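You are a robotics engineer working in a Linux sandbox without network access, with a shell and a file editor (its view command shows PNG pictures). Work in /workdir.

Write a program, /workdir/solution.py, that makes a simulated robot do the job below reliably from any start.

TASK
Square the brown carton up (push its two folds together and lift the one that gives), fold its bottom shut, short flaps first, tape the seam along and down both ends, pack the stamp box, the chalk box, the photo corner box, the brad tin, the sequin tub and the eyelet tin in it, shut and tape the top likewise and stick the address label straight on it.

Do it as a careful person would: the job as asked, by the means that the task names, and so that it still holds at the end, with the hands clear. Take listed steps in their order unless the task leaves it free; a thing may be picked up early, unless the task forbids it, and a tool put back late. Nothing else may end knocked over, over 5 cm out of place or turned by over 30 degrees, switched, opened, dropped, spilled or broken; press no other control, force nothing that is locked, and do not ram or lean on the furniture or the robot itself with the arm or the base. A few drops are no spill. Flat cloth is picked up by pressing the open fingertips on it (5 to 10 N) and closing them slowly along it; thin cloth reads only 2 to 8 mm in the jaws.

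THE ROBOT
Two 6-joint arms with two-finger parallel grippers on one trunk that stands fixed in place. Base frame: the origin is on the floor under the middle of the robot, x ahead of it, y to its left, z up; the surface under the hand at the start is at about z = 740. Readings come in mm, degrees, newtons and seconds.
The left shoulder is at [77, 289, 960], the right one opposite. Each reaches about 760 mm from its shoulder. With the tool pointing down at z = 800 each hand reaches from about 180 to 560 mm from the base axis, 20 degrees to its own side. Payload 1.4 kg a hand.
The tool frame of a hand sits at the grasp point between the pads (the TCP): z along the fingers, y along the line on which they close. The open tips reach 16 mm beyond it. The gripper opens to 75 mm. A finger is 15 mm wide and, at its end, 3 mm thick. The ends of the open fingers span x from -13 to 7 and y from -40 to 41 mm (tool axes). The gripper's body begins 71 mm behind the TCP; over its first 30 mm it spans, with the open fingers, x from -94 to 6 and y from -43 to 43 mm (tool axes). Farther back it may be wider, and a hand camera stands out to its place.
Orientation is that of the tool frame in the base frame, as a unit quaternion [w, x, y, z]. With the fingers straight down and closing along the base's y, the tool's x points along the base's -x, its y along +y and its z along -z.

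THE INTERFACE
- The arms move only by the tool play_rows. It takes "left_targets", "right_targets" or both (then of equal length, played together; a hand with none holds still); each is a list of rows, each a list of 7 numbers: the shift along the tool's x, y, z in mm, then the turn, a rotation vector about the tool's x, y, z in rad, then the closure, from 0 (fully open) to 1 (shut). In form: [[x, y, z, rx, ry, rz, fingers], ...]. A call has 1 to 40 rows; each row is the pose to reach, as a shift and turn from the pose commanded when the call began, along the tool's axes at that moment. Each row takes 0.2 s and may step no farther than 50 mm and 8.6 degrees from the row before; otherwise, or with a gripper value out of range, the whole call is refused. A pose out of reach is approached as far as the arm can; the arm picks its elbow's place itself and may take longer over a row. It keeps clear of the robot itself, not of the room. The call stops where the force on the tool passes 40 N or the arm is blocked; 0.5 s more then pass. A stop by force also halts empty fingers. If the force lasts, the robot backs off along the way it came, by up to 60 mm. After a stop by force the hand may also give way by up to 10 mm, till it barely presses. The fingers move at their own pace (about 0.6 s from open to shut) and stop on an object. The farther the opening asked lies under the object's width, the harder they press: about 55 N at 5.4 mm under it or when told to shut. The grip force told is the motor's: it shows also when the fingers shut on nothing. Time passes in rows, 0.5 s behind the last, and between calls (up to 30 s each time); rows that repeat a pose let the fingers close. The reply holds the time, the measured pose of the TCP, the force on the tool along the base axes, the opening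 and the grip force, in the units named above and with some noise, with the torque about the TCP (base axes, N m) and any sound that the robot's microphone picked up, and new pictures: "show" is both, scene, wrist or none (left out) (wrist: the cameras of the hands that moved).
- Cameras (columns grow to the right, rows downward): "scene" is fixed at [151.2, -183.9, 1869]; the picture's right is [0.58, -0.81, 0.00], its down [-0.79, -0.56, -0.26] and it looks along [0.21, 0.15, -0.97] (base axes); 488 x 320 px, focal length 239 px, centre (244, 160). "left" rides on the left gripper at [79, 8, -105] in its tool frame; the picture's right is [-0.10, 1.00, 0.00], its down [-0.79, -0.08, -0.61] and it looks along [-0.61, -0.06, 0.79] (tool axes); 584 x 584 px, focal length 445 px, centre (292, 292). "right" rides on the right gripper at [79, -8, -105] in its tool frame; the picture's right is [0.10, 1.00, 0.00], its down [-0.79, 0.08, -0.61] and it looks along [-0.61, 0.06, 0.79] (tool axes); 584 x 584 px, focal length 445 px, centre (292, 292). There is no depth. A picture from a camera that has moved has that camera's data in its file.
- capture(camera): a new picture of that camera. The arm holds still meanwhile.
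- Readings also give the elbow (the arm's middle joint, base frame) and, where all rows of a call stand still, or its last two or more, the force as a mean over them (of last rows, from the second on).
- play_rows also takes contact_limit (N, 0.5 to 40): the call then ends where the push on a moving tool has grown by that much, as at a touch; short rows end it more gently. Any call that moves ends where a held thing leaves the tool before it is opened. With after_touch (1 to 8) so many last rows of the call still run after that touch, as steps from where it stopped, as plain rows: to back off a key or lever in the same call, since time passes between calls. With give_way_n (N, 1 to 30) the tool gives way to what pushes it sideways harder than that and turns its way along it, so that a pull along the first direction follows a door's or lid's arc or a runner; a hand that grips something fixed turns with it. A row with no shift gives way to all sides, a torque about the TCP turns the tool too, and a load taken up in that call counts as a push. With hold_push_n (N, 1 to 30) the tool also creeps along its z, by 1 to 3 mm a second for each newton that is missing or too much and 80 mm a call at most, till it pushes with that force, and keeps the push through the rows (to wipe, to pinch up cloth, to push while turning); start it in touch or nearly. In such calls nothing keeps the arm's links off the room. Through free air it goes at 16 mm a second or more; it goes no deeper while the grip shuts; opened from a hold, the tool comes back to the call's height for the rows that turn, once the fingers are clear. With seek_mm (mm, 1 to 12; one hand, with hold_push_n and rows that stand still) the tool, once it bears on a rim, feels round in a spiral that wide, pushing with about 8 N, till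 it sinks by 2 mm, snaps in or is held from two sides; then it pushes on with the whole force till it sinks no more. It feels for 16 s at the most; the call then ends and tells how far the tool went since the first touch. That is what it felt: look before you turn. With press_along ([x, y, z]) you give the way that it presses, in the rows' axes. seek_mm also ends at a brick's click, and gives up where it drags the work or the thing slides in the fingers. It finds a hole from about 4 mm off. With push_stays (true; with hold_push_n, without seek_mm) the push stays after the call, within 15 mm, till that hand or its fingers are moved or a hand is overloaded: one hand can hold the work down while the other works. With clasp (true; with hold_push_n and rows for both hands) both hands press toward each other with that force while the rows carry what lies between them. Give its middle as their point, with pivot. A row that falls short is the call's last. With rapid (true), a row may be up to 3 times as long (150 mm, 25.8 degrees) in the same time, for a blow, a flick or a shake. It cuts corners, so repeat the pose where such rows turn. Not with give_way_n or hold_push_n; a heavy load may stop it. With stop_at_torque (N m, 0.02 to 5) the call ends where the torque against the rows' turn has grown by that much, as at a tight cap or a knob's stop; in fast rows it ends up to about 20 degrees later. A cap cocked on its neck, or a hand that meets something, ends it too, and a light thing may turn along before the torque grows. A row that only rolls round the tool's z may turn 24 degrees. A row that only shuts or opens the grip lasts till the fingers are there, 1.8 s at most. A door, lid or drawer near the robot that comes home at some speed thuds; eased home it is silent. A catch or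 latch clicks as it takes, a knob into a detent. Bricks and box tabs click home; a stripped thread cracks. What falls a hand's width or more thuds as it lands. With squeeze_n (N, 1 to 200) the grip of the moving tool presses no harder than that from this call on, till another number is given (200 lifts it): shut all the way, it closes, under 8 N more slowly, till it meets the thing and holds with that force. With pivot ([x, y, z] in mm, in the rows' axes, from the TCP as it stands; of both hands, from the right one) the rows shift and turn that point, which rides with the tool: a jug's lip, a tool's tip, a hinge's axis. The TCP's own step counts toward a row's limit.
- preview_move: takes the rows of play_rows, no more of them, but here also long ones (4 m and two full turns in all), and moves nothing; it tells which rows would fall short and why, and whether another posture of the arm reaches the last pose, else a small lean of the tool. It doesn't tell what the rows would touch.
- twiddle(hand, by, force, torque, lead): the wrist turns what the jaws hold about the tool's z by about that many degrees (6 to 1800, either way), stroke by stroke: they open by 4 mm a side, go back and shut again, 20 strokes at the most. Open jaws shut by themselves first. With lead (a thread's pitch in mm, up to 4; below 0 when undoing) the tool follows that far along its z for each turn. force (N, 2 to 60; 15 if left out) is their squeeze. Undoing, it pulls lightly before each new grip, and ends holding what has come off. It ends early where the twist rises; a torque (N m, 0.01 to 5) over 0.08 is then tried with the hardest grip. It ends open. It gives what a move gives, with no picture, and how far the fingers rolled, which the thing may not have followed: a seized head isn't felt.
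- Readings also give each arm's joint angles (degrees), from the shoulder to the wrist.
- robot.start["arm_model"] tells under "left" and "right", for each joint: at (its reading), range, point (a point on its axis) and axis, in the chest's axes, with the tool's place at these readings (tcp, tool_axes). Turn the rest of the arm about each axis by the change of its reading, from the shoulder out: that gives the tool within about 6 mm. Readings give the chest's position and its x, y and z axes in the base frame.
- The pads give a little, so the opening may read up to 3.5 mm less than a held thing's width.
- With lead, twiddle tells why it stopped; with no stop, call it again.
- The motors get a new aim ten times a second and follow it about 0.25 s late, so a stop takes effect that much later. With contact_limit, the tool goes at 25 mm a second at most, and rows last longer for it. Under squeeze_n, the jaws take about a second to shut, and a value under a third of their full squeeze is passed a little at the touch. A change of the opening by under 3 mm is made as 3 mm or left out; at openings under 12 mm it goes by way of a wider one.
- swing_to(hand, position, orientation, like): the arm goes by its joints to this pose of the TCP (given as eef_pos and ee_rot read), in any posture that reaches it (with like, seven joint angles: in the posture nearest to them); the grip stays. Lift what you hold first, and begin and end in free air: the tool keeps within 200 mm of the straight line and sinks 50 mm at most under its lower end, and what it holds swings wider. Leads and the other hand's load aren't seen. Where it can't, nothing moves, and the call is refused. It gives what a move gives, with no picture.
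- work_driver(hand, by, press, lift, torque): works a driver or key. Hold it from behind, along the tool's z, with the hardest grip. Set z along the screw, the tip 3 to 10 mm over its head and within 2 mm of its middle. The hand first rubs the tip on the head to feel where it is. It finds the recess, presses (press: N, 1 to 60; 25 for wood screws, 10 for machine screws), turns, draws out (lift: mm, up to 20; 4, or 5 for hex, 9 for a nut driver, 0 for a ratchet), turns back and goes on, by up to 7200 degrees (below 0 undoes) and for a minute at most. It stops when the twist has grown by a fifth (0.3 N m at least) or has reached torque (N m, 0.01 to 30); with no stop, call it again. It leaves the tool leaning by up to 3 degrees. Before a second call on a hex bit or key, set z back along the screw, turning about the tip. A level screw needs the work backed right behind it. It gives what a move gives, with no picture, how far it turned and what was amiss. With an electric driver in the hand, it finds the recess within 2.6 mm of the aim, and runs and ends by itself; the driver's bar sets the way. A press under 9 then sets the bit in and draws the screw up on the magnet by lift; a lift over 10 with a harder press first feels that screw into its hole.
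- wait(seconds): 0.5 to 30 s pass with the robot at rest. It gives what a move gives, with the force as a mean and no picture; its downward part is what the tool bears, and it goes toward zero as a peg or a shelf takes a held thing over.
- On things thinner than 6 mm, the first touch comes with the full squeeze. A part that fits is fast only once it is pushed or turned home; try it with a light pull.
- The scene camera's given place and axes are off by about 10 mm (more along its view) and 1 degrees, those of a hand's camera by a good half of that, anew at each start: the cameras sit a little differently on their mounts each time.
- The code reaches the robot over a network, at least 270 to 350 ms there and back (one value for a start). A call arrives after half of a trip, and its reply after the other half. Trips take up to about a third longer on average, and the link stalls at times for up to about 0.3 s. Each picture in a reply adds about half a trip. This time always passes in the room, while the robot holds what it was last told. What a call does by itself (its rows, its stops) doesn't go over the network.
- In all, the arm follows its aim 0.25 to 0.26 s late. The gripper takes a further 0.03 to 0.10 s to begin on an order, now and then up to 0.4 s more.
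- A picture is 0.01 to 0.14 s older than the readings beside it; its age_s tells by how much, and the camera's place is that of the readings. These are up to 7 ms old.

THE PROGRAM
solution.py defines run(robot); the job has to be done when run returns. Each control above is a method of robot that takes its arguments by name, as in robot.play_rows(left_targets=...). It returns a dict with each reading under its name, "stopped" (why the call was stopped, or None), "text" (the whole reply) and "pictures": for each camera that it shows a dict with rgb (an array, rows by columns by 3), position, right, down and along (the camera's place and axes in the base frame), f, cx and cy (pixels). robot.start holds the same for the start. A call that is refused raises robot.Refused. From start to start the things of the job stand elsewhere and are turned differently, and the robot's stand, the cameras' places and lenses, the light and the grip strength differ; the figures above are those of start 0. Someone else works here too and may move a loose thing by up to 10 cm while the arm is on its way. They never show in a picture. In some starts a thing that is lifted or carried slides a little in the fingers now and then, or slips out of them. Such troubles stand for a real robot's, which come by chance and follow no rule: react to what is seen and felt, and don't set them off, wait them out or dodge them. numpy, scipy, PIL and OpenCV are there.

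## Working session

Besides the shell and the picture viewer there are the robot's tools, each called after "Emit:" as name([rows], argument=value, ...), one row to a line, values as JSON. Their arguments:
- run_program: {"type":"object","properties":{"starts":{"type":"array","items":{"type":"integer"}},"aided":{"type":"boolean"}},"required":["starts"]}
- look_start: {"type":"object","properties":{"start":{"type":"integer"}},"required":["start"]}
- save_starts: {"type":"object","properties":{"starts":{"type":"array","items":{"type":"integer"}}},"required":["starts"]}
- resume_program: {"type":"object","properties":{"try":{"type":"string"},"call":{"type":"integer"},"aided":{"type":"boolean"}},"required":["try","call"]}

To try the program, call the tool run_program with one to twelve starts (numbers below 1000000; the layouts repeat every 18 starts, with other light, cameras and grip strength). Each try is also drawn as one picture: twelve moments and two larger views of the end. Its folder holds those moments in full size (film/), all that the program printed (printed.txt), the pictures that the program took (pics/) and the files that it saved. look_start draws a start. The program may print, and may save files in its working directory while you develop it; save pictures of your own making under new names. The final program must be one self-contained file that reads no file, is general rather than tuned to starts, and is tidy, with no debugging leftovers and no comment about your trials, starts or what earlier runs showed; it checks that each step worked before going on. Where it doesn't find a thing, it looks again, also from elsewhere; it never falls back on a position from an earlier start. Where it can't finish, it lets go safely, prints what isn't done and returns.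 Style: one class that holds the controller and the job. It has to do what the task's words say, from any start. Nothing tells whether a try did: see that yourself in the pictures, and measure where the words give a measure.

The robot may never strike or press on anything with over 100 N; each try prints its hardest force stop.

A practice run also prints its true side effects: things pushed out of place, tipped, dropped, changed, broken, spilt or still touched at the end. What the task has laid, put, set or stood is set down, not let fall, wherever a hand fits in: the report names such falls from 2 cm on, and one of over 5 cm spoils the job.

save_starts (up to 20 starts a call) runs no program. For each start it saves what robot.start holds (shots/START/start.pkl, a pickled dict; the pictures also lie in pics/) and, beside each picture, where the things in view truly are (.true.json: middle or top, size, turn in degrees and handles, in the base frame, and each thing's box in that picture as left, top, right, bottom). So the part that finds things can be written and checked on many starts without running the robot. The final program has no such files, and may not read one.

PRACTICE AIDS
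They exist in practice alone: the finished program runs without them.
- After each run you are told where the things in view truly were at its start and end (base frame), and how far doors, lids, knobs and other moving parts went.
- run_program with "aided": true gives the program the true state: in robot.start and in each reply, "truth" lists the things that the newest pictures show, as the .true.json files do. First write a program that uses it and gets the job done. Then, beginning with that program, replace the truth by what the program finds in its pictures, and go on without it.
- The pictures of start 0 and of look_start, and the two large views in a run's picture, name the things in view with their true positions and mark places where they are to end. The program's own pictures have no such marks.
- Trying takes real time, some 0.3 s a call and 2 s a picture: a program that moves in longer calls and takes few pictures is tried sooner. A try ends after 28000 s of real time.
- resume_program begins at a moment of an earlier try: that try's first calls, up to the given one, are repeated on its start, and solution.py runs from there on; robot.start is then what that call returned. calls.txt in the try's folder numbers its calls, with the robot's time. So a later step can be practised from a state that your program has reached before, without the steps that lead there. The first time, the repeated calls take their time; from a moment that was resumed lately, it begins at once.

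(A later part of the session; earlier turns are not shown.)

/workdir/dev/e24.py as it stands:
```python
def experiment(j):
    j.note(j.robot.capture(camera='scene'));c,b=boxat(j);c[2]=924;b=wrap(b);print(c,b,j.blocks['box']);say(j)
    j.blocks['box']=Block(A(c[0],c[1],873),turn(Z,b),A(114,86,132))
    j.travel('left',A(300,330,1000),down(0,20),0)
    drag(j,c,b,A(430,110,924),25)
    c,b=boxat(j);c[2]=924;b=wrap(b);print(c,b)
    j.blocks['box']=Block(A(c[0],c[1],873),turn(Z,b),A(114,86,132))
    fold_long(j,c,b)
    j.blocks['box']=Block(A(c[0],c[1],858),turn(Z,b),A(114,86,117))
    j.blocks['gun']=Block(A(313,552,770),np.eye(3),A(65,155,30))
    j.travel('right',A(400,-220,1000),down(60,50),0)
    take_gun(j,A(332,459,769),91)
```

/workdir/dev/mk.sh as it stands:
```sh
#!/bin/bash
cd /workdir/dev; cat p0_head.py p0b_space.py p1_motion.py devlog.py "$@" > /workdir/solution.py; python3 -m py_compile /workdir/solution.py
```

Emit:
resume_program(try="043_start10", call=54, aided=true)

```text
start 10: the program ran to its end; ended at 242 s after 8 calls; force stops 0; side effects: none; picture: runs/065_start10/film.png
truly, at the start (base frame, mm): brown carton middle [425.0, 120.0, 743.0], turned -90.0 degrees; stamp box middle [292.0, -210.0, 756.0], turned -115.0 degrees; brown carton inside top [380.0, 120.0, 825.0], turned -90.0 degrees; chalk box middle [455.0, -221.0, 752.0], turned 52.0 degrees; photo corner box middle [447.0, -447.0, 757.0], turned -46.0 degrees; brad tin middle [598.0, -246.0, 752.0], turned -57.0 degrees; sequin tub middle [318.0, -399.0, 759.0], turned -71.0 degrees; eyelet tin middle [584.0, 459.0, 755.0], turned -74.0 degrees; address label middle [545.0, -358.0, 815.0], turned -90.0 degrees; brown carton left bottom flap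 middle [338.0, 150.0, 750.0], turned to 0.0 degrees (shut 90.0, open 0.0); brown carton front bottom flap middle [334.0, 120.0, 743.0], turned to 0.0 degrees (shut 90.0, open 0.0); brown carton left wall middle [425.0, 150.0, 750.0], turned to 2.0 degrees (shut 90.0, open 0.0); brown carton back bottom flap middle [334.0, -40.0, 753.0], turned to 0.0 degrees (shut 90.0, open 0.0); brown carton back wall middle [425.0, -40.0, 753.0], turned to 178.0 degrees (shut 90.0, open 0.0); brown carton left top flap middle [512.0, 150.0, 750.0], turned to 0.0 degrees (shut 90.0, open 0.0); brown carton front top flap middle [516.0, 120.0, 743.0], turned to 0.0 degrees (shut 90.0, open 0.0)
truly, at the end (base frame, mm): brown carton middle [328.0, -11.0, 873.0], turned -78.0 degrees; stamp box middle [292.0, -210.0, 756.0], turned -115.0 degrees; brown carton inside top [408.0, 6.0, 918.0], turned -78.0 degrees; photo corner box middle [447.0, -447.0, 757.0], turned -46.0 degrees; sequin tub middle [318.0, -399.0, 759.0], turned -71.0 degrees; eyelet tin middle [592.0, 478.0, 755.0], turned -83.0 degrees; brown carton front bottom flap middle [327.0, -11.0, 964.0], turned to -1.5 degrees (shut 90.0, open 0.0); brown carton right bottom flap middle [425.0, -67.0, 922.0], turned to 87.4 degrees (shut 90.0, open 0.0); brown carton left bottom flap middle [392.0, 72.0, 920.0], turned to 89.2 degrees (shut 90.0, open 0.0); brown carton back bottom flap middle [490.0, 17.0, 964.0], turned to -1.4 degrees (shut 90.0, open 0.0); brown carton right wall middle [432.0, -107.0, 873.0], turned to 87.6 degrees (shut 90.0, open 0.0); brown carton left wall middle [385.0, 112.0, 873.0], turned to 87.6 degrees (shut 90.0, open 0.0); brown carton back wall middle [489.0, 16.0, 873.0], turned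 to 92.4 degrees (shut 90.0, open 0.0); brown carton front top flap middle [328.0, -11.0, 782.0], turned to 0.1 degrees (shut 90.0, open 0.0); brown carton left top flap middle [386.0, 111.0, 786.0], turned to 1.1 degrees (shut 90.0, open 0.0); brown carton back top flap middle [489.0, 16.0, 782.0], turned to 0.8 degrees (shut 90.0, open 0.0)
truly, parts that move: brown carton left bottom flap turns from 90 (shut) to 0 (open) degrees: 0 at the start, 0 to 147 on the way, 89.2 at the end; brown carton front bottom flap turns from 90 (shut) to 0 (open) degrees: 0 at the start, -1.5 to 0.1 on the way, -1.5 at the end; brown carton left wall turns from 90 (shut) to 0 (open) degrees: 2 at the start, 2 to 135 on the way, 87.6 at the end; brown carton back bottom flap turns from 90 (shut) to 0 (open) degrees: 0 at the start, -1.6 to 0 on the way, -1.4 at the end; brown carton back wall turns from 90 (shut) to 0 (open) degrees: 178 at the start, 45 to 178 on the way, 92.4 at the end; brown carton left top flap turns from 90 (shut) to 0 (open) degrees: 0 at the start, 0 to 3.8 on the way, 1.1 at the end; brown carton front top flap turns from 90 (shut) to 0 (open) degrees: 0 at the start, -0.9 to 0.2 on the way, 0.1 at the end; brown carton back top flap turns from 90 (shut) to 0 (open) degrees: 0 at the start, 0 to 0.9 on the way, 0.8 at the end
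state 0.0 /workdir/runs/047_start10/states.pkl
[394.   12.9 924. ] 92.0 Block(centre=array([395.,  10., 872.]), axes=array([[1., 0., 0.],
       [0., 1., 0.],
       [0., 0., 1.]]), half=array([ 84., 114., 131.]))
[1 ] t=220 | l p[390.  74. 952.] e[-1.2 -1.4 -2.1] er0.5 F[ 1. -2. -4.] w0 | r p[396. -54. 957.] e[2.7 1.4 2.2] er0.7 F[ 2.  2. -3.] w0
      bB:0 bW:92 fB:-0 lB:89 lW:88 rB:88 rW:88 carton[312.0, 10.0, 873.0] y-88.0 t90
[5 pinched] t=231 | r p[477. -73. 969.] e[-2.   1.6 -4.9] er1.1 F[ 5. -0.  0.] w0
      bB:-2 bT:1 bW:92 fB:-0 lB:89 rB:87 rW:88 carton[338.0, -15.0, 873.0] y-76.0 t90
[6 dragged] t=237 | r p[383.  -1. 975.] e[0.3 1.5 1.4] er0.5 F[-4. -6. -3.] w0
      bB:-1 bW:92 fB:-2 lB:89 lW:88 rB:87 rW:88 carton[334.0, -15.0, 873.0] y-77.0 t90
[8 free] t=242 | r p[ 341.  -21. 1015.] e[-0.6  0.6  2.2] er0.8 F[5. 5. 2.] w45
      bB:-1 bW:92 fB:-2 lB:89 lW:88 rB:87 rW:88 carton[328.0, -11.0, 873.0] y-78.0 t90
[408.2   6.  924. ] 102.0
Traceback (most recent call last):
  File "solution.py", line 466, in run
  File "solution.py", line 639, in experiment
  File "solution.py", line 625, in fold_long
  File "solution.py", line 408, in travel
<run_path>.Trouble: the left hand cannot reach [ 291.  -24. 1003.]
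```

```bash
cd /workdir; sed -i "s/^    j.travel('left',A(300,330,1000),down(0,20),0)/    j.move(**{h:[(j.aim[h].p+k*110*Y+30*Z,)] for h,k in(('left',1),('right',-1))},speed=100)\n&/" dev/e24.py; dev/mk.sh x0.py e24.py
```

```text
(no output)
```

Emit:
resume_program(try="043_start10", call=54, aided=true)

```text
start 10: the program ran to its end; ended at 287 s after 21 calls; force stops 0; side effects: swap gun is still touched; picture: runs/066_start10/film.png
truly, at the start (base frame, mm): brown carton middle [425.0, 120.0, 743.0], turned -90.0 degrees; stamp box middle [292.0, -210.0, 756.0], turned -115.0 degrees; brown carton inside top [380.0, 120.0, 825.0], turned -90.0 degrees; chalk box middle [455.0, -221.0, 752.0], turned 52.0 degrees; photo corner box middle [447.0, -447.0, 757.0], turned -46.0 degrees; brad tin middle [598.0, -246.0, 752.0], turned -57.0 degrees; sequin tub middle [318.0, -399.0, 759.0], turned -71.0 degrees; eyelet tin middle [584.0, 459.0, 755.0], turned -74.0 degrees; address label middle [545.0, -358.0, 815.0], turned -90.0 degrees; brown carton left bottom flap middle [338.0, 150.0, 750.0], turned to 0.0 degrees (shut 90.0, open 0.0); brown carton front bottom flap middle [334.0, 120.0, 743.0], turned to 0.0 degrees (shut 90.0, open 0.0); brown carton left wall middle [425.0, 150.0, 750.0], turned to 2.0 degrees (shut 90.0, open 0.0); brown carton back bottom flap middle [334.0, -40.0, 753.0], turned to 0.0 degrees (shut 90.0, open 0.0); brown carton back wall middle [425.0, -40.0, 753.0], turned to 178.0 degrees (shut 90.0, open 0.0); brown carton left top flap middle [512.0, 150.0, 750.0], turned to 0.0 degrees (shut 90.0, open 0.0); brown carton front top flap middle [516.0, 120.0, 743.0], turned to 0.0 degrees (shut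 90.0, open 0.0)
truly, at the end (base frame, mm): brown carton middle [359.0, 232.0, 873.0], turned -152.0 degrees; stamp box middle [292.0, -210.0, 756.0], turned -115.0 degrees; brown carton inside top [397.0, 160.0, 918.0], turned -152.0 degrees; photo corner box middle [447.0, -447.0, 757.0], turned -46.0 degrees; sequin tub middle [318.0, -399.0, 759.0], turned -71.0 degrees; eyelet tin middle [592.0, 478.0, 755.0], turned -83.0 degrees; red tape gun middle [312.0, 554.0, 837.0], turned 91.0 degrees; brown carton front top flap middle [359.0, 231.0, 782.0], turned to 1.2 degrees (shut 90.0, open 0.0); brown carton front bottom flap middle [374.0, 203.0, 948.0], turned to 53.2 degrees (shut 90.0, open 0.0); brown carton back bottom flap middle [427.0, 88.0, 964.0], turned to 5.5 degrees (shut 90.0, open 0.0); brown carton left top flap middle [492.0, 210.0, 786.0], turned to 1.0 degrees (shut 90.0, open 0.0); brown carton left wall middle [493.0, 210.0, 873.0], turned to 87.6 degrees (shut 90.0, open 0.0); brown carton left bottom flap middle [456.0, 193.0, 920.0], turned to 89.7 degrees (shut 90.0, open 0.0); brown carton back wall middle [429.0, 84.0, 873.0], turned to 92.4 degrees (shut 90.0, open 0.0); brown carton right bottom flap middle [332.0, 124.0, 921.0], turned to 88.2 degrees (shut 90.0, open 0.0); brown carton right wall middle [295.0, 106.0, 873.0], turned to 87.6 degrees (shut 90.0, open 0.0)
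truly, parts that move: brown carton left bottom flap turns from 90 (shut) to 0 (open) degrees: 0 at the start, 0 to 90.1 on the way, 89.7 at the end; brown carton front bottom flap turns from 90 (shut) to 0 (open) degrees: 0 at the start, -0.1 to 90.3 on the way, 53.2 at the end; brown carton left wall turns from 90 (shut) to 0 (open) degrees: 2 at the start, 2 to 87.8 on the way, 87.6 at the end; brown carton back bottom flap turns from 90 (shut) to 0 (open) degrees: 0 at the start, -0.2 to 10.4 on the way, 5.5 at the end; brown carton back wall turns from 90 (shut) to 0 (open) degrees: 178 at the start, 92.2 to 178 on the way, 92.4 at the end; brown carton left top flap turns from 90 (shut) to 0 (open) degrees: 0 at the start, 0 to 1.1 on the way, 1 at the end; brown carton front top flap turns from 90 (shut) to 0 (open) degrees: 0 at the start, 0 to 1.2 on the way, 1.2 at the end; brown carton right bottom flap turns from 90 (shut) to 0 (open) degrees: 87.5 at the start, 87.4 to 90.2 on the way, 88.2 at the end
state 0.0 /workdir/runs/065_start10/states.pkl
[394.   12.9 924. ] 92.0 Block(centre=array([394. ,  12.9, 873. ]), axes=array([[-0., -1.,  0.],
       [ 1., -0.,  0.],
       [ 0.,  0.,  1.]]), half=array([114.,  86., 132.]))
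[1 ] t=220 | l p[390.  74. 952.] e[-1.2 -1.4 -2.1] er0.5 F[ 1. -2. -4.] w0 | r p[396. -54. 957.] e[2.7 1.4 2.2] er0.7 F[ 2.  2. -3.] w0
      bB:0 bW:92 fB:-0 fT:0 lB:89 lT:1 lW:88 rB:88 rT:0 rW:88 carton[312.0, 10.0, 873.0] y-88.0 t90
[6 pinched] t=233 | r p[477. -73. 969.] e[-1.8  1.  -5.1] er1.0 F[5. 0. 0.] w3
      bB:-0 bT:1 bW:92 fB:-0 fT:0 lB:89 lW:88 rB:88 rT:0 rW:88 carton[311.0, 10.0, 873.0] y-88.0 t90
[7 dragged] t=239 | r p[380.   1. 971.] e[-2.8  3.5 -3.2] er1.1 F[-5. -7. -3.] w3
      bB:1 bT:1 bW:92 fB:-0 fT:0 lB:89 lW:88 rB:87 rT:0 rW:88 carton[385.0, 186.0, 873.0] y-153.0 t90
[9 free] t=244 | r p[ 340.  -20. 1013.] e[-1.3  1.4  0.7] er0.6 F[4. 5. 2.] w45
      bB:1 bT:1 bW:92 fB:-0 fT:0 lB:89 lW:88 rB:87 rT:0 rW:88 carton[385.0, 186.0, 873.0] y-154.0 t90
[420.9 112.3 924. ] 26.0
[13 long] t=257 | l p[394. 142. 939.] e[-12.5  12.   -1.2] er3.7 F[-5.  8. 18.] w0 | r p[435.  46. 906.] e[ 12.6 -42.6 -32.7] er10.4 F[ 4. -7.  8.] w0
      bB:9 bT:2 bW:92 fB:90 fT:0 lB:90 lW:88 rB:90 rT:0 rW:88 carton[373.0, 204.0, 873.0] y-152.0 t90
[15 rest] t=271 | l p[389. 164. 998.] e[ 0.1 -1.2  1.1] er0.3 F[ 5. -3.  2.] w0 | r p[441.  53. 987.] e[ 0.6 -0.5 -7.6] er0.7 F[-0.  2. -5.] w0
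      bB:6 bT:1 bW:92 fB:53 fT:1 lB:90 lW:88 rB:88 rT:0 rW:88 carton[359.0, 232.0, 873.0] y-152.0 t90
```

```bash
cd /workdir; cat runs/049_start10/printed.txt | cut -c1-170; cat runs/048_start10/printed.txt | cut -c1-170; cat runs/043_start10/printed.txt | cut -c1-200 | head -20; cat dev/e15.py
```

```text
state 0.0 /workdir/runs/048_start10/states.pkl
0: e 1 -1 F -7 4 | e 1 -2 F -7 -4 | {'l': 89.2, 'f': -0.1, 'b': 0.0} [363.0, 72.0, 873.0] -146.0 90 91.7
5: e -2 -4 F 10 -3 | e -7 -9 F 8 2 | {'l': 89.2, 'f': 6.1, 'b': 6.7} [362.0, 74.0, 873.0] -146.0 90 91.1
12: e -1 -8 F 12 -1 | e -5 -9 F 10 4 | {'l': 89.2, 'f': 12.8, 'b': 12.9} [362.0, 74.0, 873.0] -146.0 90 91.1
20: e 4 -13 F 13 -0 | e -1 -9 F 12 6 | {'l': 89.2, 'f': 18.7, 'b': 18.4} [362.0, 74.0, 873.0] -146.0 90 91.1
30: e 6 -14 F 13 1 | e -2 -11 F 10 6 | {'l': 89.2, 'f': 31.0, 'b': 32.5} [362.0, 74.0, 873.0] -146.0 90 91.1
45: e 7 -16 F 11 2 | e -2 -15 F 8 6 | {'l': 89.2, 'f': 51.9, 'b': 53.5} [362.0, 74.0, 873.0] -146.0 90 91.0
60: e 11 -18 F 9 4 | e 1 -18 F 6 6 | {'l': 89.2, 'f': 73.0, 'b': 73.2} [362.0, 74.0, 873.0] -146.0 90 91.0
75: e 11 -17 F 9 6 | e -3 -18 F 2 7 | {'f': 90.3, 'b': 90.3} [365.0, 69.0, 873.0] -146.0 90 91.0
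90: e 6 -2 F 8 12 | e 0 -2 F 2 10 | {'f': 90.3, 'b': 90.3} [370.0, 62.0, 872.0] -146.0 90 91.0
rest: e 2 -2 F -7 2 | e 1 -2 F -4 -4 | {'l': 89.3, 'f': 53.2, 'b': 53.2} [368.0, 66.0, 873.0] -145.0 90 91.6
state 0.0 /workdir/runs/047_start10/states.pkl
l 0 e_out -0.1 e_z -3.8 F_out 7.1 Fz -4.4 {'l': 89.2, 'r': 87.4, 'f': -0.1, 'b': 0.0} [363.0, 72.0, 873.0] -146.0 91.6
r 0 e_out -0.5 e_z -7.4 F_out 2.3 Fz -2.0 {'l': 89.2, 'r': 87.4, 'f': -0.1, 'b': 0.0} [363.0, 72.0, 873.0] -146.0 91.6
l 10 e_out -1.7 e_z -3.1 F_out 9.4 Fz -4.1 {'l': 89.2, 'r': 87.4, 'f': 4.0, 'b': 1.8} [365.0, 69.0, 875.0] -145.0 91.0
l 20 e_out 1.6 e_z -3.3 F_out 10.9 Fz -3.4 {'l': 89.2, 'r': 87.4, 'f': 8.0, 'b': 3.8} [368.0, 66.0, 873.0] -145.0 90.4
l 30 e_out 4.5 e_z -2.1 F_out 12.0 Fz -0.8 {'l': 89.2, 'r': 87.4, 'f': 11.7, 'b': 5.7} [371.0, 62.0, 873.0] -144.0 89.9
l 45 e_out 14.1 e_z -10.6 F_out 12.2 Fz -0.2 {'l': 89.2, 'r': 87.4, 'f': 10.0, 'b': 8.7} [377.0, 55.0, 873.0] -143.0 88.8
l 60 e_out 20.3 e_z -11.9 F_out 13.8 Fz 1.3 {'l': 89.2, 'r': 87.4, 'f': 9.4, 'b': 11.2} [383.0, 49.0, 873.0] -143.0 88.5
l 90 e_out 36.4 e_z -22.7 F_out 5.5 Fz 6.5 {'l': 89.1, 'r': 87.3, 'f': 3.8, 'b': 9.5} [384.0, 48.0, 873.0] -143.0 88.7
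r 10 e_out 20.9 e_z -7.2 F_out 11.0 Fz 3.3 {'l': 89.1, 'r': 87.3, 'f': 7.7, 'b': 12.4} [382.0, 51.0, 873.0] -143.0 90.0
r 20 e_out 26.8 e_z -5.0 F_out 11.7 Fz 3.7 {'l': 89.1, 'r': 87.3, 'f': 8.8, 'b': 15.3} [381.0, 52.0, 873.0] -143.0 91.8
r 30 e_out 28.6 e_z -5.0 F_out 11.5 Fz 3.6 {'l': 89.1, 'r': 87.3, 'f': 8.8, 'b': 25.2} [381.0, 53.0, 873.0] -143.0 91.9
r 45 e_out 29.6 e_z -5.4 F_out 10.9 Fz 4.2 {'l': 89.1, 'r': 87.3, 'f': 8.7, 'b': 42.3} [381.0, 53.0, 873.0] -143.0 92.1
r 60 e_out 32.6 e_z -5.4 F_out 10.5 Fz 4.2 {'l': 89.1, 'r': 87.3, 'f': 7.6, 'b': 57.4} [380.0, 54.0, 873.0] -143.0 92.1
r 75 e_out 24.8 e_z -1.9 F_out 8.0 Fz 4.7 {'l': 89.3, 'r': 88.2, 'f': 7.4, 'b': 74.7} [380.0, 53.0, 873.0] -143.0 92.1
r 90 e_out 5.6 e_z 0.2 F_out 1.9 Fz 4.8 {'l': 89.3, 'r': 88.4, 'f': 1.5, 'b': 74.9} [387.0, 44.0, 873.0] -143.0 91.4
state 0.0 /workdir/runs/042_start10/states.pkl
[1 152] t=148 | l p[395.  80. 893.] e[  3.8 -12.1   5.9] er2.7 F[-0. -2.  6.] w0 | r p[394. -62. 892.] e[-0.3 10.8  5.4] er2.8 F[-1.  2.  5.] w0
      bB:0 bW:92 fB:-0 fT:0 lB:139 lT:1 lW:88 rB:138 rT:0 rW:88 carton[312.0, 10.0, 873.0] y-88.0 t90
   rest {'l': 86.5, 'r': 85.9, 'f': -0.1, 'b': 0.0}
[4 152] t=175 | l p[392.  83. 891.] e[ 1.4 -9.8  3.9] er2.5 F[-0. -2.  5.] w0 | r p[395. -64. 892.] e[1.5 8.8 5.4] er2.6 F[-0.  2.  4.] w0
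      bB:0 bW:92 fB:-0 fT:0 lB:142 lT:1 lW:88 rB:140 rT:0 rW:88 carton[312.0, 10.0, 873.0] y-88.0 t90
   rest {'l': 89.4, 'r': 87.5, 'f': -0.1, 'b': 0.0}
[11 0] t=229 | l p[295.  28. 989.] e[-0.2  0.8 -5.5] er1.1 F[-6.  4. -3.] w0 | r p[483.  -7. 990.] e[-2.8  0.2 -5. ] er1.2 F[12.  4.  3.] w0
      bB:2 bW:92 fB:-0 fT:1 lB:89 lT:1 lW:88 rB:87 rT:0 rW:88 carton[304.0, 12.0, 873.0] y-90.0 t90
[12 30] t=231 | l p[317.  24. 984.] e[-14.6  -3.3  -6.8] er3.6 F[-10.   4.  -1.] w0 | r p[471. -14. 992.] e[21.3 -6.2  0.3] er4.1 F[14.  2.  3.] w0
      bB:14 bW:88 fB:7 fT:1 lB:89 lT:1 lW:92 rB:88 rT:0 rW:92 carton[315.0, 10.0, 873.0] y-98.0 t90
def hold(j,s):
    while s>0:j.note(j.robot.wait(seconds=min(30,s)));s-=30
def experiment(j):
    c=A(394,10,920);yaw=1
    S=lambda a,**k:short_aims(c,yaw,a,**k)
    for al,t in((152,20),(152,40)):
        way(j,*[S(a) for a in np.linspace(80,al,7)],speed=80,rest=2,show='scene');say(j,str(al));hold(j,t)
        way(j,*[S(a) for a in np.linspace(al,75,5)],speed=80,show='scene');print('   rest',flaps(j))
    c=A(394,10,924)
    j.move(**{h:[(j.aim[h].p+A(0,s*40,90),)] for h,s in(('left',1),('right',-1))},speed=100)
    j.blocks['box']=Block(A(394,10,872),turn(Z,yaw),A(86,114,132))
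    for h,a in long_aims(c,yaw,0,off=28).items():j.travel(h,*a[:3])
    S=lambda a,**k:long_aims(c,yaw,a,**k)
    way(j,S(0,off=5),speed=60,show='scene');say(j,'0')
    way(j,S(15),S(30),speed=60,show='scene');say(j,'30')
    if flaps(j).get('f',20)<10:return
    last=30
    for al,t in((92,0),(92,30),(92,120)):
        way(j,*[S(a) for a in np.linspace(last,al,7)],S(al,F=1.5),speed=80,rest=2,show='scene');say(j,str(al));hold(j,t)
        last=25
        way(j,*[S(a) for a in np.linspace(al,last,5)],speed=80,rest=3,show='scene');print('   rest',flaps(j))
```

```bash
cd /workdir/dev; ls; cat mk.sh; cat p0_head.py p0b_space.py
```

```text
allT.pkl
an1.py
an2.py
an3.py
an4.py
an5.py
an6.py
an7.py
ba1.py
ba10.pkl
ba2.py
ba28.pkl
ba3.py
ba46.pkl
bot0.py
devlog.py
e1.py
e10.py
e11.py
e12.py
e13.py
e14.py
e15.py
e16.py
e17.py
e18.py
e19.py
e2.py
e20.py
e21.py
e22.py
e23.py
e24.py
e3.py
e4.py
e5.py
e6.py
e7.py
e8.py
e9.py
film.py
k1.py
k2.py
k3.py
k4.py
kin.py
lib.py
lib0.py
mk.sh
ov.py
p0_head.py
p0b_space.py
p1_motion.py
rect.py
sc.py
t1.py
tile.py
true10.pkl
true28.pkl
true46.pkl
x0.py
#!/bin/bash
cd /workdir/dev; cat p0_head.py p0b_space.py p1_motion.py devlog.py "$@" > /workdir/solution.py; python3 -m py_compile /workdir/solution.py
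"""Erects, packs, tapes and labels a carton with two soft arms."""
from collections import namedtuple

import cv2
import numpy as np
from scipy import ndimage
from scipy.optimize import least_squares
from scipy.spatial.distance import cdist
from scipy.spatial.transform import Rotation

HANDS = ("left", "right")
X, Y, Z = np.eye(3)
TABLE = 740.0


def unit(v):
    v = np.asarray(v, float)
    return v / np.linalg.norm(v)


def turn(axis, degrees):
    return Rotation.from_rotvec(unit(axis) * np.radians(degrees)).as_matrix()


def rotvec(R):
    return Rotation.from_matrix(R).as_rotvec()


def angle_between(Ra, Rb):
    return np.degrees(np.linalg.norm(rotvec(Ra @ Rb.T)))


def frame(z, x=None, y=None):
    """Axes with the given z and an x or y as near as can be to the one given."""
    z = unit(z)
    if x is not None:
        x = unit(np.asarray(x, float) - z * np.dot(x, z))
        return np.column_stack([x, np.cross(z, x), z])
    y = unit(np.asarray(y, float) - z * np.dot(y, z))
    return np.column_stack([np.cross(y, z), y, z])


def down(yaw=0.0, tilt=0.0, side=0.0):
    """Fingers down, then swung left by side, forward by tilt and turned by yaw."""
    return turn(Z, yaw) @ turn(-Y, tilt) @ turn(X, side) @ np.diag([-1.0, 1.0, -1.0])


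def wrap(degrees, period=360.0):
    return (degrees + period / 2) % period - period / 2


# The arm: base yaw, three pitch joints, wrist yaw and roll (mm, rad).
BASE = {"left": np.array([60.0, 300.0, 960.0]), "right": np.array([60.0, -300.0, 960.0])}
SHOULDER_OUT, UPPER_ARM, FOREARM, WRIST_LINK = 20.0, 264.0, np.array([245.0, 60.0]), 74.0
TCP_FROM_WRIST = np.array([44.0, 0.0, 166.3])
JOINT_RANGE = np.radians([[-148, 148], [-88, 118], [-88, 85], [-88, 88], [-88, 88], [-118, 118]])
TOOL_AT_ZERO = np.array([[0.0, 0.0, 1.0], [0.0, 1.0, 0.0], [-1.0, 0.0, 0.0]])


def spin(axis, rad):
    c, s = np.cos(rad), np.sin(rad)
    i, j = (axis + 1) % 3, (axis + 2) % 3
    R = np.eye(3)
    R[i, i] = R[j, j] = c
    R[j, i], R[i, j] = s, -s
    return R


def forward(hand, q):
    """TCP position, tool axes, and each joint's point and axis."""
    R1 = spin(2, q[0])
    R2 = R1 @ spin(1, q[1])
    R3 = R2 @ spin(1, q[2])
    R4 = R3 @ spin(1, q[3])
    R5 = R4 @ spin(2, q[4])
    R = R5 @ spin(0, q[5]) @ TOOL_AT_ZERO
    shoulder = BASE[hand] + R1[:, 0] * SHOULDER_OUT
    elbow = shoulder + R2[:, 2] * UPPER_ARM
    bend = elbow + R3[:, 0] * FOREARM[0] + R3[:, 2] * FOREARM[1]
    wrist = bend + R4[:, 0] * WRIST_LINK
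    points = np.array([BASE[hand], shoulder, elbow, bend, wrist, wrist])
    axes = np.array([Z, R1[:, 1], R1[:, 1], R1[:, 1], R4[:, 2], R5[:, 0]])
    return wrist + R @ TCP_FROM_WRIST, R, points, axes


def jacobian(hand, q):
    p, _, points, axes = forward(hand, q)
    return np.vstack([np.cross(axes, p - points).T, axes.T])


def inverse(hand, p, R):
    """Joint angles for a pose, and the room to the nearest limit in degrees (below 0: out of reach)."""
    w = np.asarray(p, float) - R @ TCP_FROM_WRIST - BASE[hand]
    heading = np.arctan2(w[1], w[0])
    local = spin(2, -heading) @ R @ TOOL_AT_ZERO.T
    yaw = np.arcsin(np.clip(local[1, 0], -1, 1))
    pitch = np.arctan2(-local[2, 0], local[0, 0])
    if pitch < -np.pi / 2:
        pitch += 2 * np.pi
    roll = np.arctan2(-local[1, 2], local[1, 1])
    out = np.hypot(w[0], w[1]) - SHOULDER_OUT - WRIST_LINK * np.cos(pitch)
    up = w[2] + WRIST_LINK * np.sin(pitch)
    fore, span = np.linalg.norm(FOREARM), np.hypot(out, up)
    cosine = (span ** 2 - UPPER_ARM ** 2 - fore ** 2) / (2 * UPPER_ARM * fore)
    bend = np.arccos(np.clip(cosine, -1, 1))
    shoulder = np.arctan2(out, up) - np.arctan2(fore * np.sin(bend), UPPER_ARM + fore * np.cos(bend))
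    elbow = bend - np.arctan2(*FOREARM)
    q = np.array([heading, shoulder, elbow, pitch - shoulder - elbow, yaw, roll])
    room = np.degrees(min((q - JOINT_RANGE[:, 0]).min(), (JOINT_RANGE[:, 1] - q).min()))
    return q, min(room, (UPPER_ARM + fore - 4 - span) / 2)



# A solid that the arms keep clear of: its middle, its axes and half of its size along them.
Block = namedtuple("Block", "centre axes half")
ROBOT_BLOCKS = [Block(np.array([0.0, 0, 860]), np.eye(3), np.array([155.0, 420, 32])),
                Block(np.array([0.0, 0, 1300]), np.eye(3), np.array([45.0, 45, 500]))]


def hand_balls(grip):
    """The gripper as balls (x, y, z, radius) in the tool frame."""
    gap, body = 37.5 * (1 - grip), 27 + 22 * (1 - grip)
    balls = [(x, side * (gap + out), z, r) for side in (-1, 1) for x, out, z, r in
             [(-1, 1, 10, 6), (-6, 2, -3, 10), (-5, 4, -22, 10), (-27, 4, -24, 11),
              (-7, 8, -42, 13), (-32, 8, -42, 13), (-56, 9, -49, 13)]]
    balls += [(x, y, -72, 18) for x in (-10, -45, -80) for y in (-body, -body / 3, body / 3, body)]
    balls += [(-44, 0, z, 31) for z in (-105, -135, -166)] + [(x, 0, -121, 9) for x in (5, 25, 45, 65)]
    return np.array(balls + [(86, 8, -118, 15), (86, -8, -118, 15)], float)


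def arm_balls(hand, q, tool_balls):
    """Balls in the base frame that stand for an arm and what its tool carries."""
    p, R, points, axes = forward(hand, q)
    _, shoulder, elbow, bend, wrist, _ = points
    knee = elbow + FOREARM[1] * spin(2, q[0]) @ spin(1, q[1] + q[2])[:, 2]
    centres = [wrist + 35 * axes[4], wrist + 70 * axes[4], (wrist + bend) / 2]
    centres += [knee + part * (bend - knee) for part in np.linspace(0, 1, 7)]
    centres += [shoulder + part * (elbow - shoulder) for part in (0.4, 0.6, 0.8, 1.0)]
    return np.vstack([np.c_[p + tool_balls[:, :3] @ R.T, tool_balls[:, 3]], np.c_[centres, np.full(14, 35.0)]])


def gap_to_blocks(balls, blocks):
    """The least distance between the balls and the blocks; below 0 where they overlap."""
    least = np.inf
    for block in blocks:
        out = np.abs((balls[:, :3] - block.centre) @ block.axes) - block.half
        distance = np.linalg.norm(np.maximum(out, 0), axis=1) + np.minimum(out.max(axis=1), 0)
        least = min(least, (distance - balls[:, 3]).min())
    return least


def gap_between(a, b):
    return (cdist(a[:, :3], b[:, :3]) - a[:, 3:] - b[:, 3]).min()


def find_way(start, goal, gap, random, margin=22.0):
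    """Joint angles that lead from start to goal with room to spare, by two trees that grow together."""
    reach = np.array([450.0, 450, 350, 250, 200, 110])
    ends = [(q, gap(q) - 2) for q in (start, goal)]

    def span(a, b):
        return np.linalg.norm((a - b) * reach, axis=-1)

    def advance(a, b):
        """The farthest free place on the straight way from a to b."""
        count = int(span(a, b) / 14) + 1
        for i in range(1, count + 1):
            q = a + (b - a) * i / count
            if gap(q) < min([margin] + [room + 0.2 * span(q, end) for end, room in ends]):
                return a + (b - a) * (i - 1) / count
        return b

    if advance(start, goal) is goal:
        return [start, goal]
    trees = [[[start]], [[goal]]]
    for attempt in range(1500):
        spread = random.uniform(0.05, 0.7)
        target = start + (goal - start) * random.choice([0, random.random(), 1]) + random.normal(0, spread, 6)
        target = np.clip(target, JOINT_RANGE[:, 0] + 0.08, JOINT_RANGE[:, 1] - 0.08)
        target[2] = max(target[2], -1.0)
        branches = []
        for tree in trees[::1 if attempt % 2 else -1]:
            branch = tree[np.argmin(span(np.array([b[-1] for b in tree]), target))]
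            wanted, target = target, advance(branch[-1], target)
            branches.append(branch + [target])
            if span(branch[-1], target) > 1:
                tree.append(branches[-1])
        if target is wanted:
            first, second = branches[::1 if attempt % 2 else -1]
            way = first + second[-2::-1]
            for _ in range(60):
                i = random.integers(len(way) - 2)
                k = random.integers(i + 1, len(way) - 1)
                a, b = (way[n] + random.random() * (way[n + 1] - way[n]) for n in (i, k))
                if advance(a, b) is b:
                    way = way[:i + 1] + [a, b] + way[k + 1:]
            short = [start]
            while len(way) > 1:
                way = way[next((k for k in range(len(way) - 1, 1, -1) if advance(way[0], way[k]) is way[k]), 1):]
                short.append(way[0])
            return short
    return None
```

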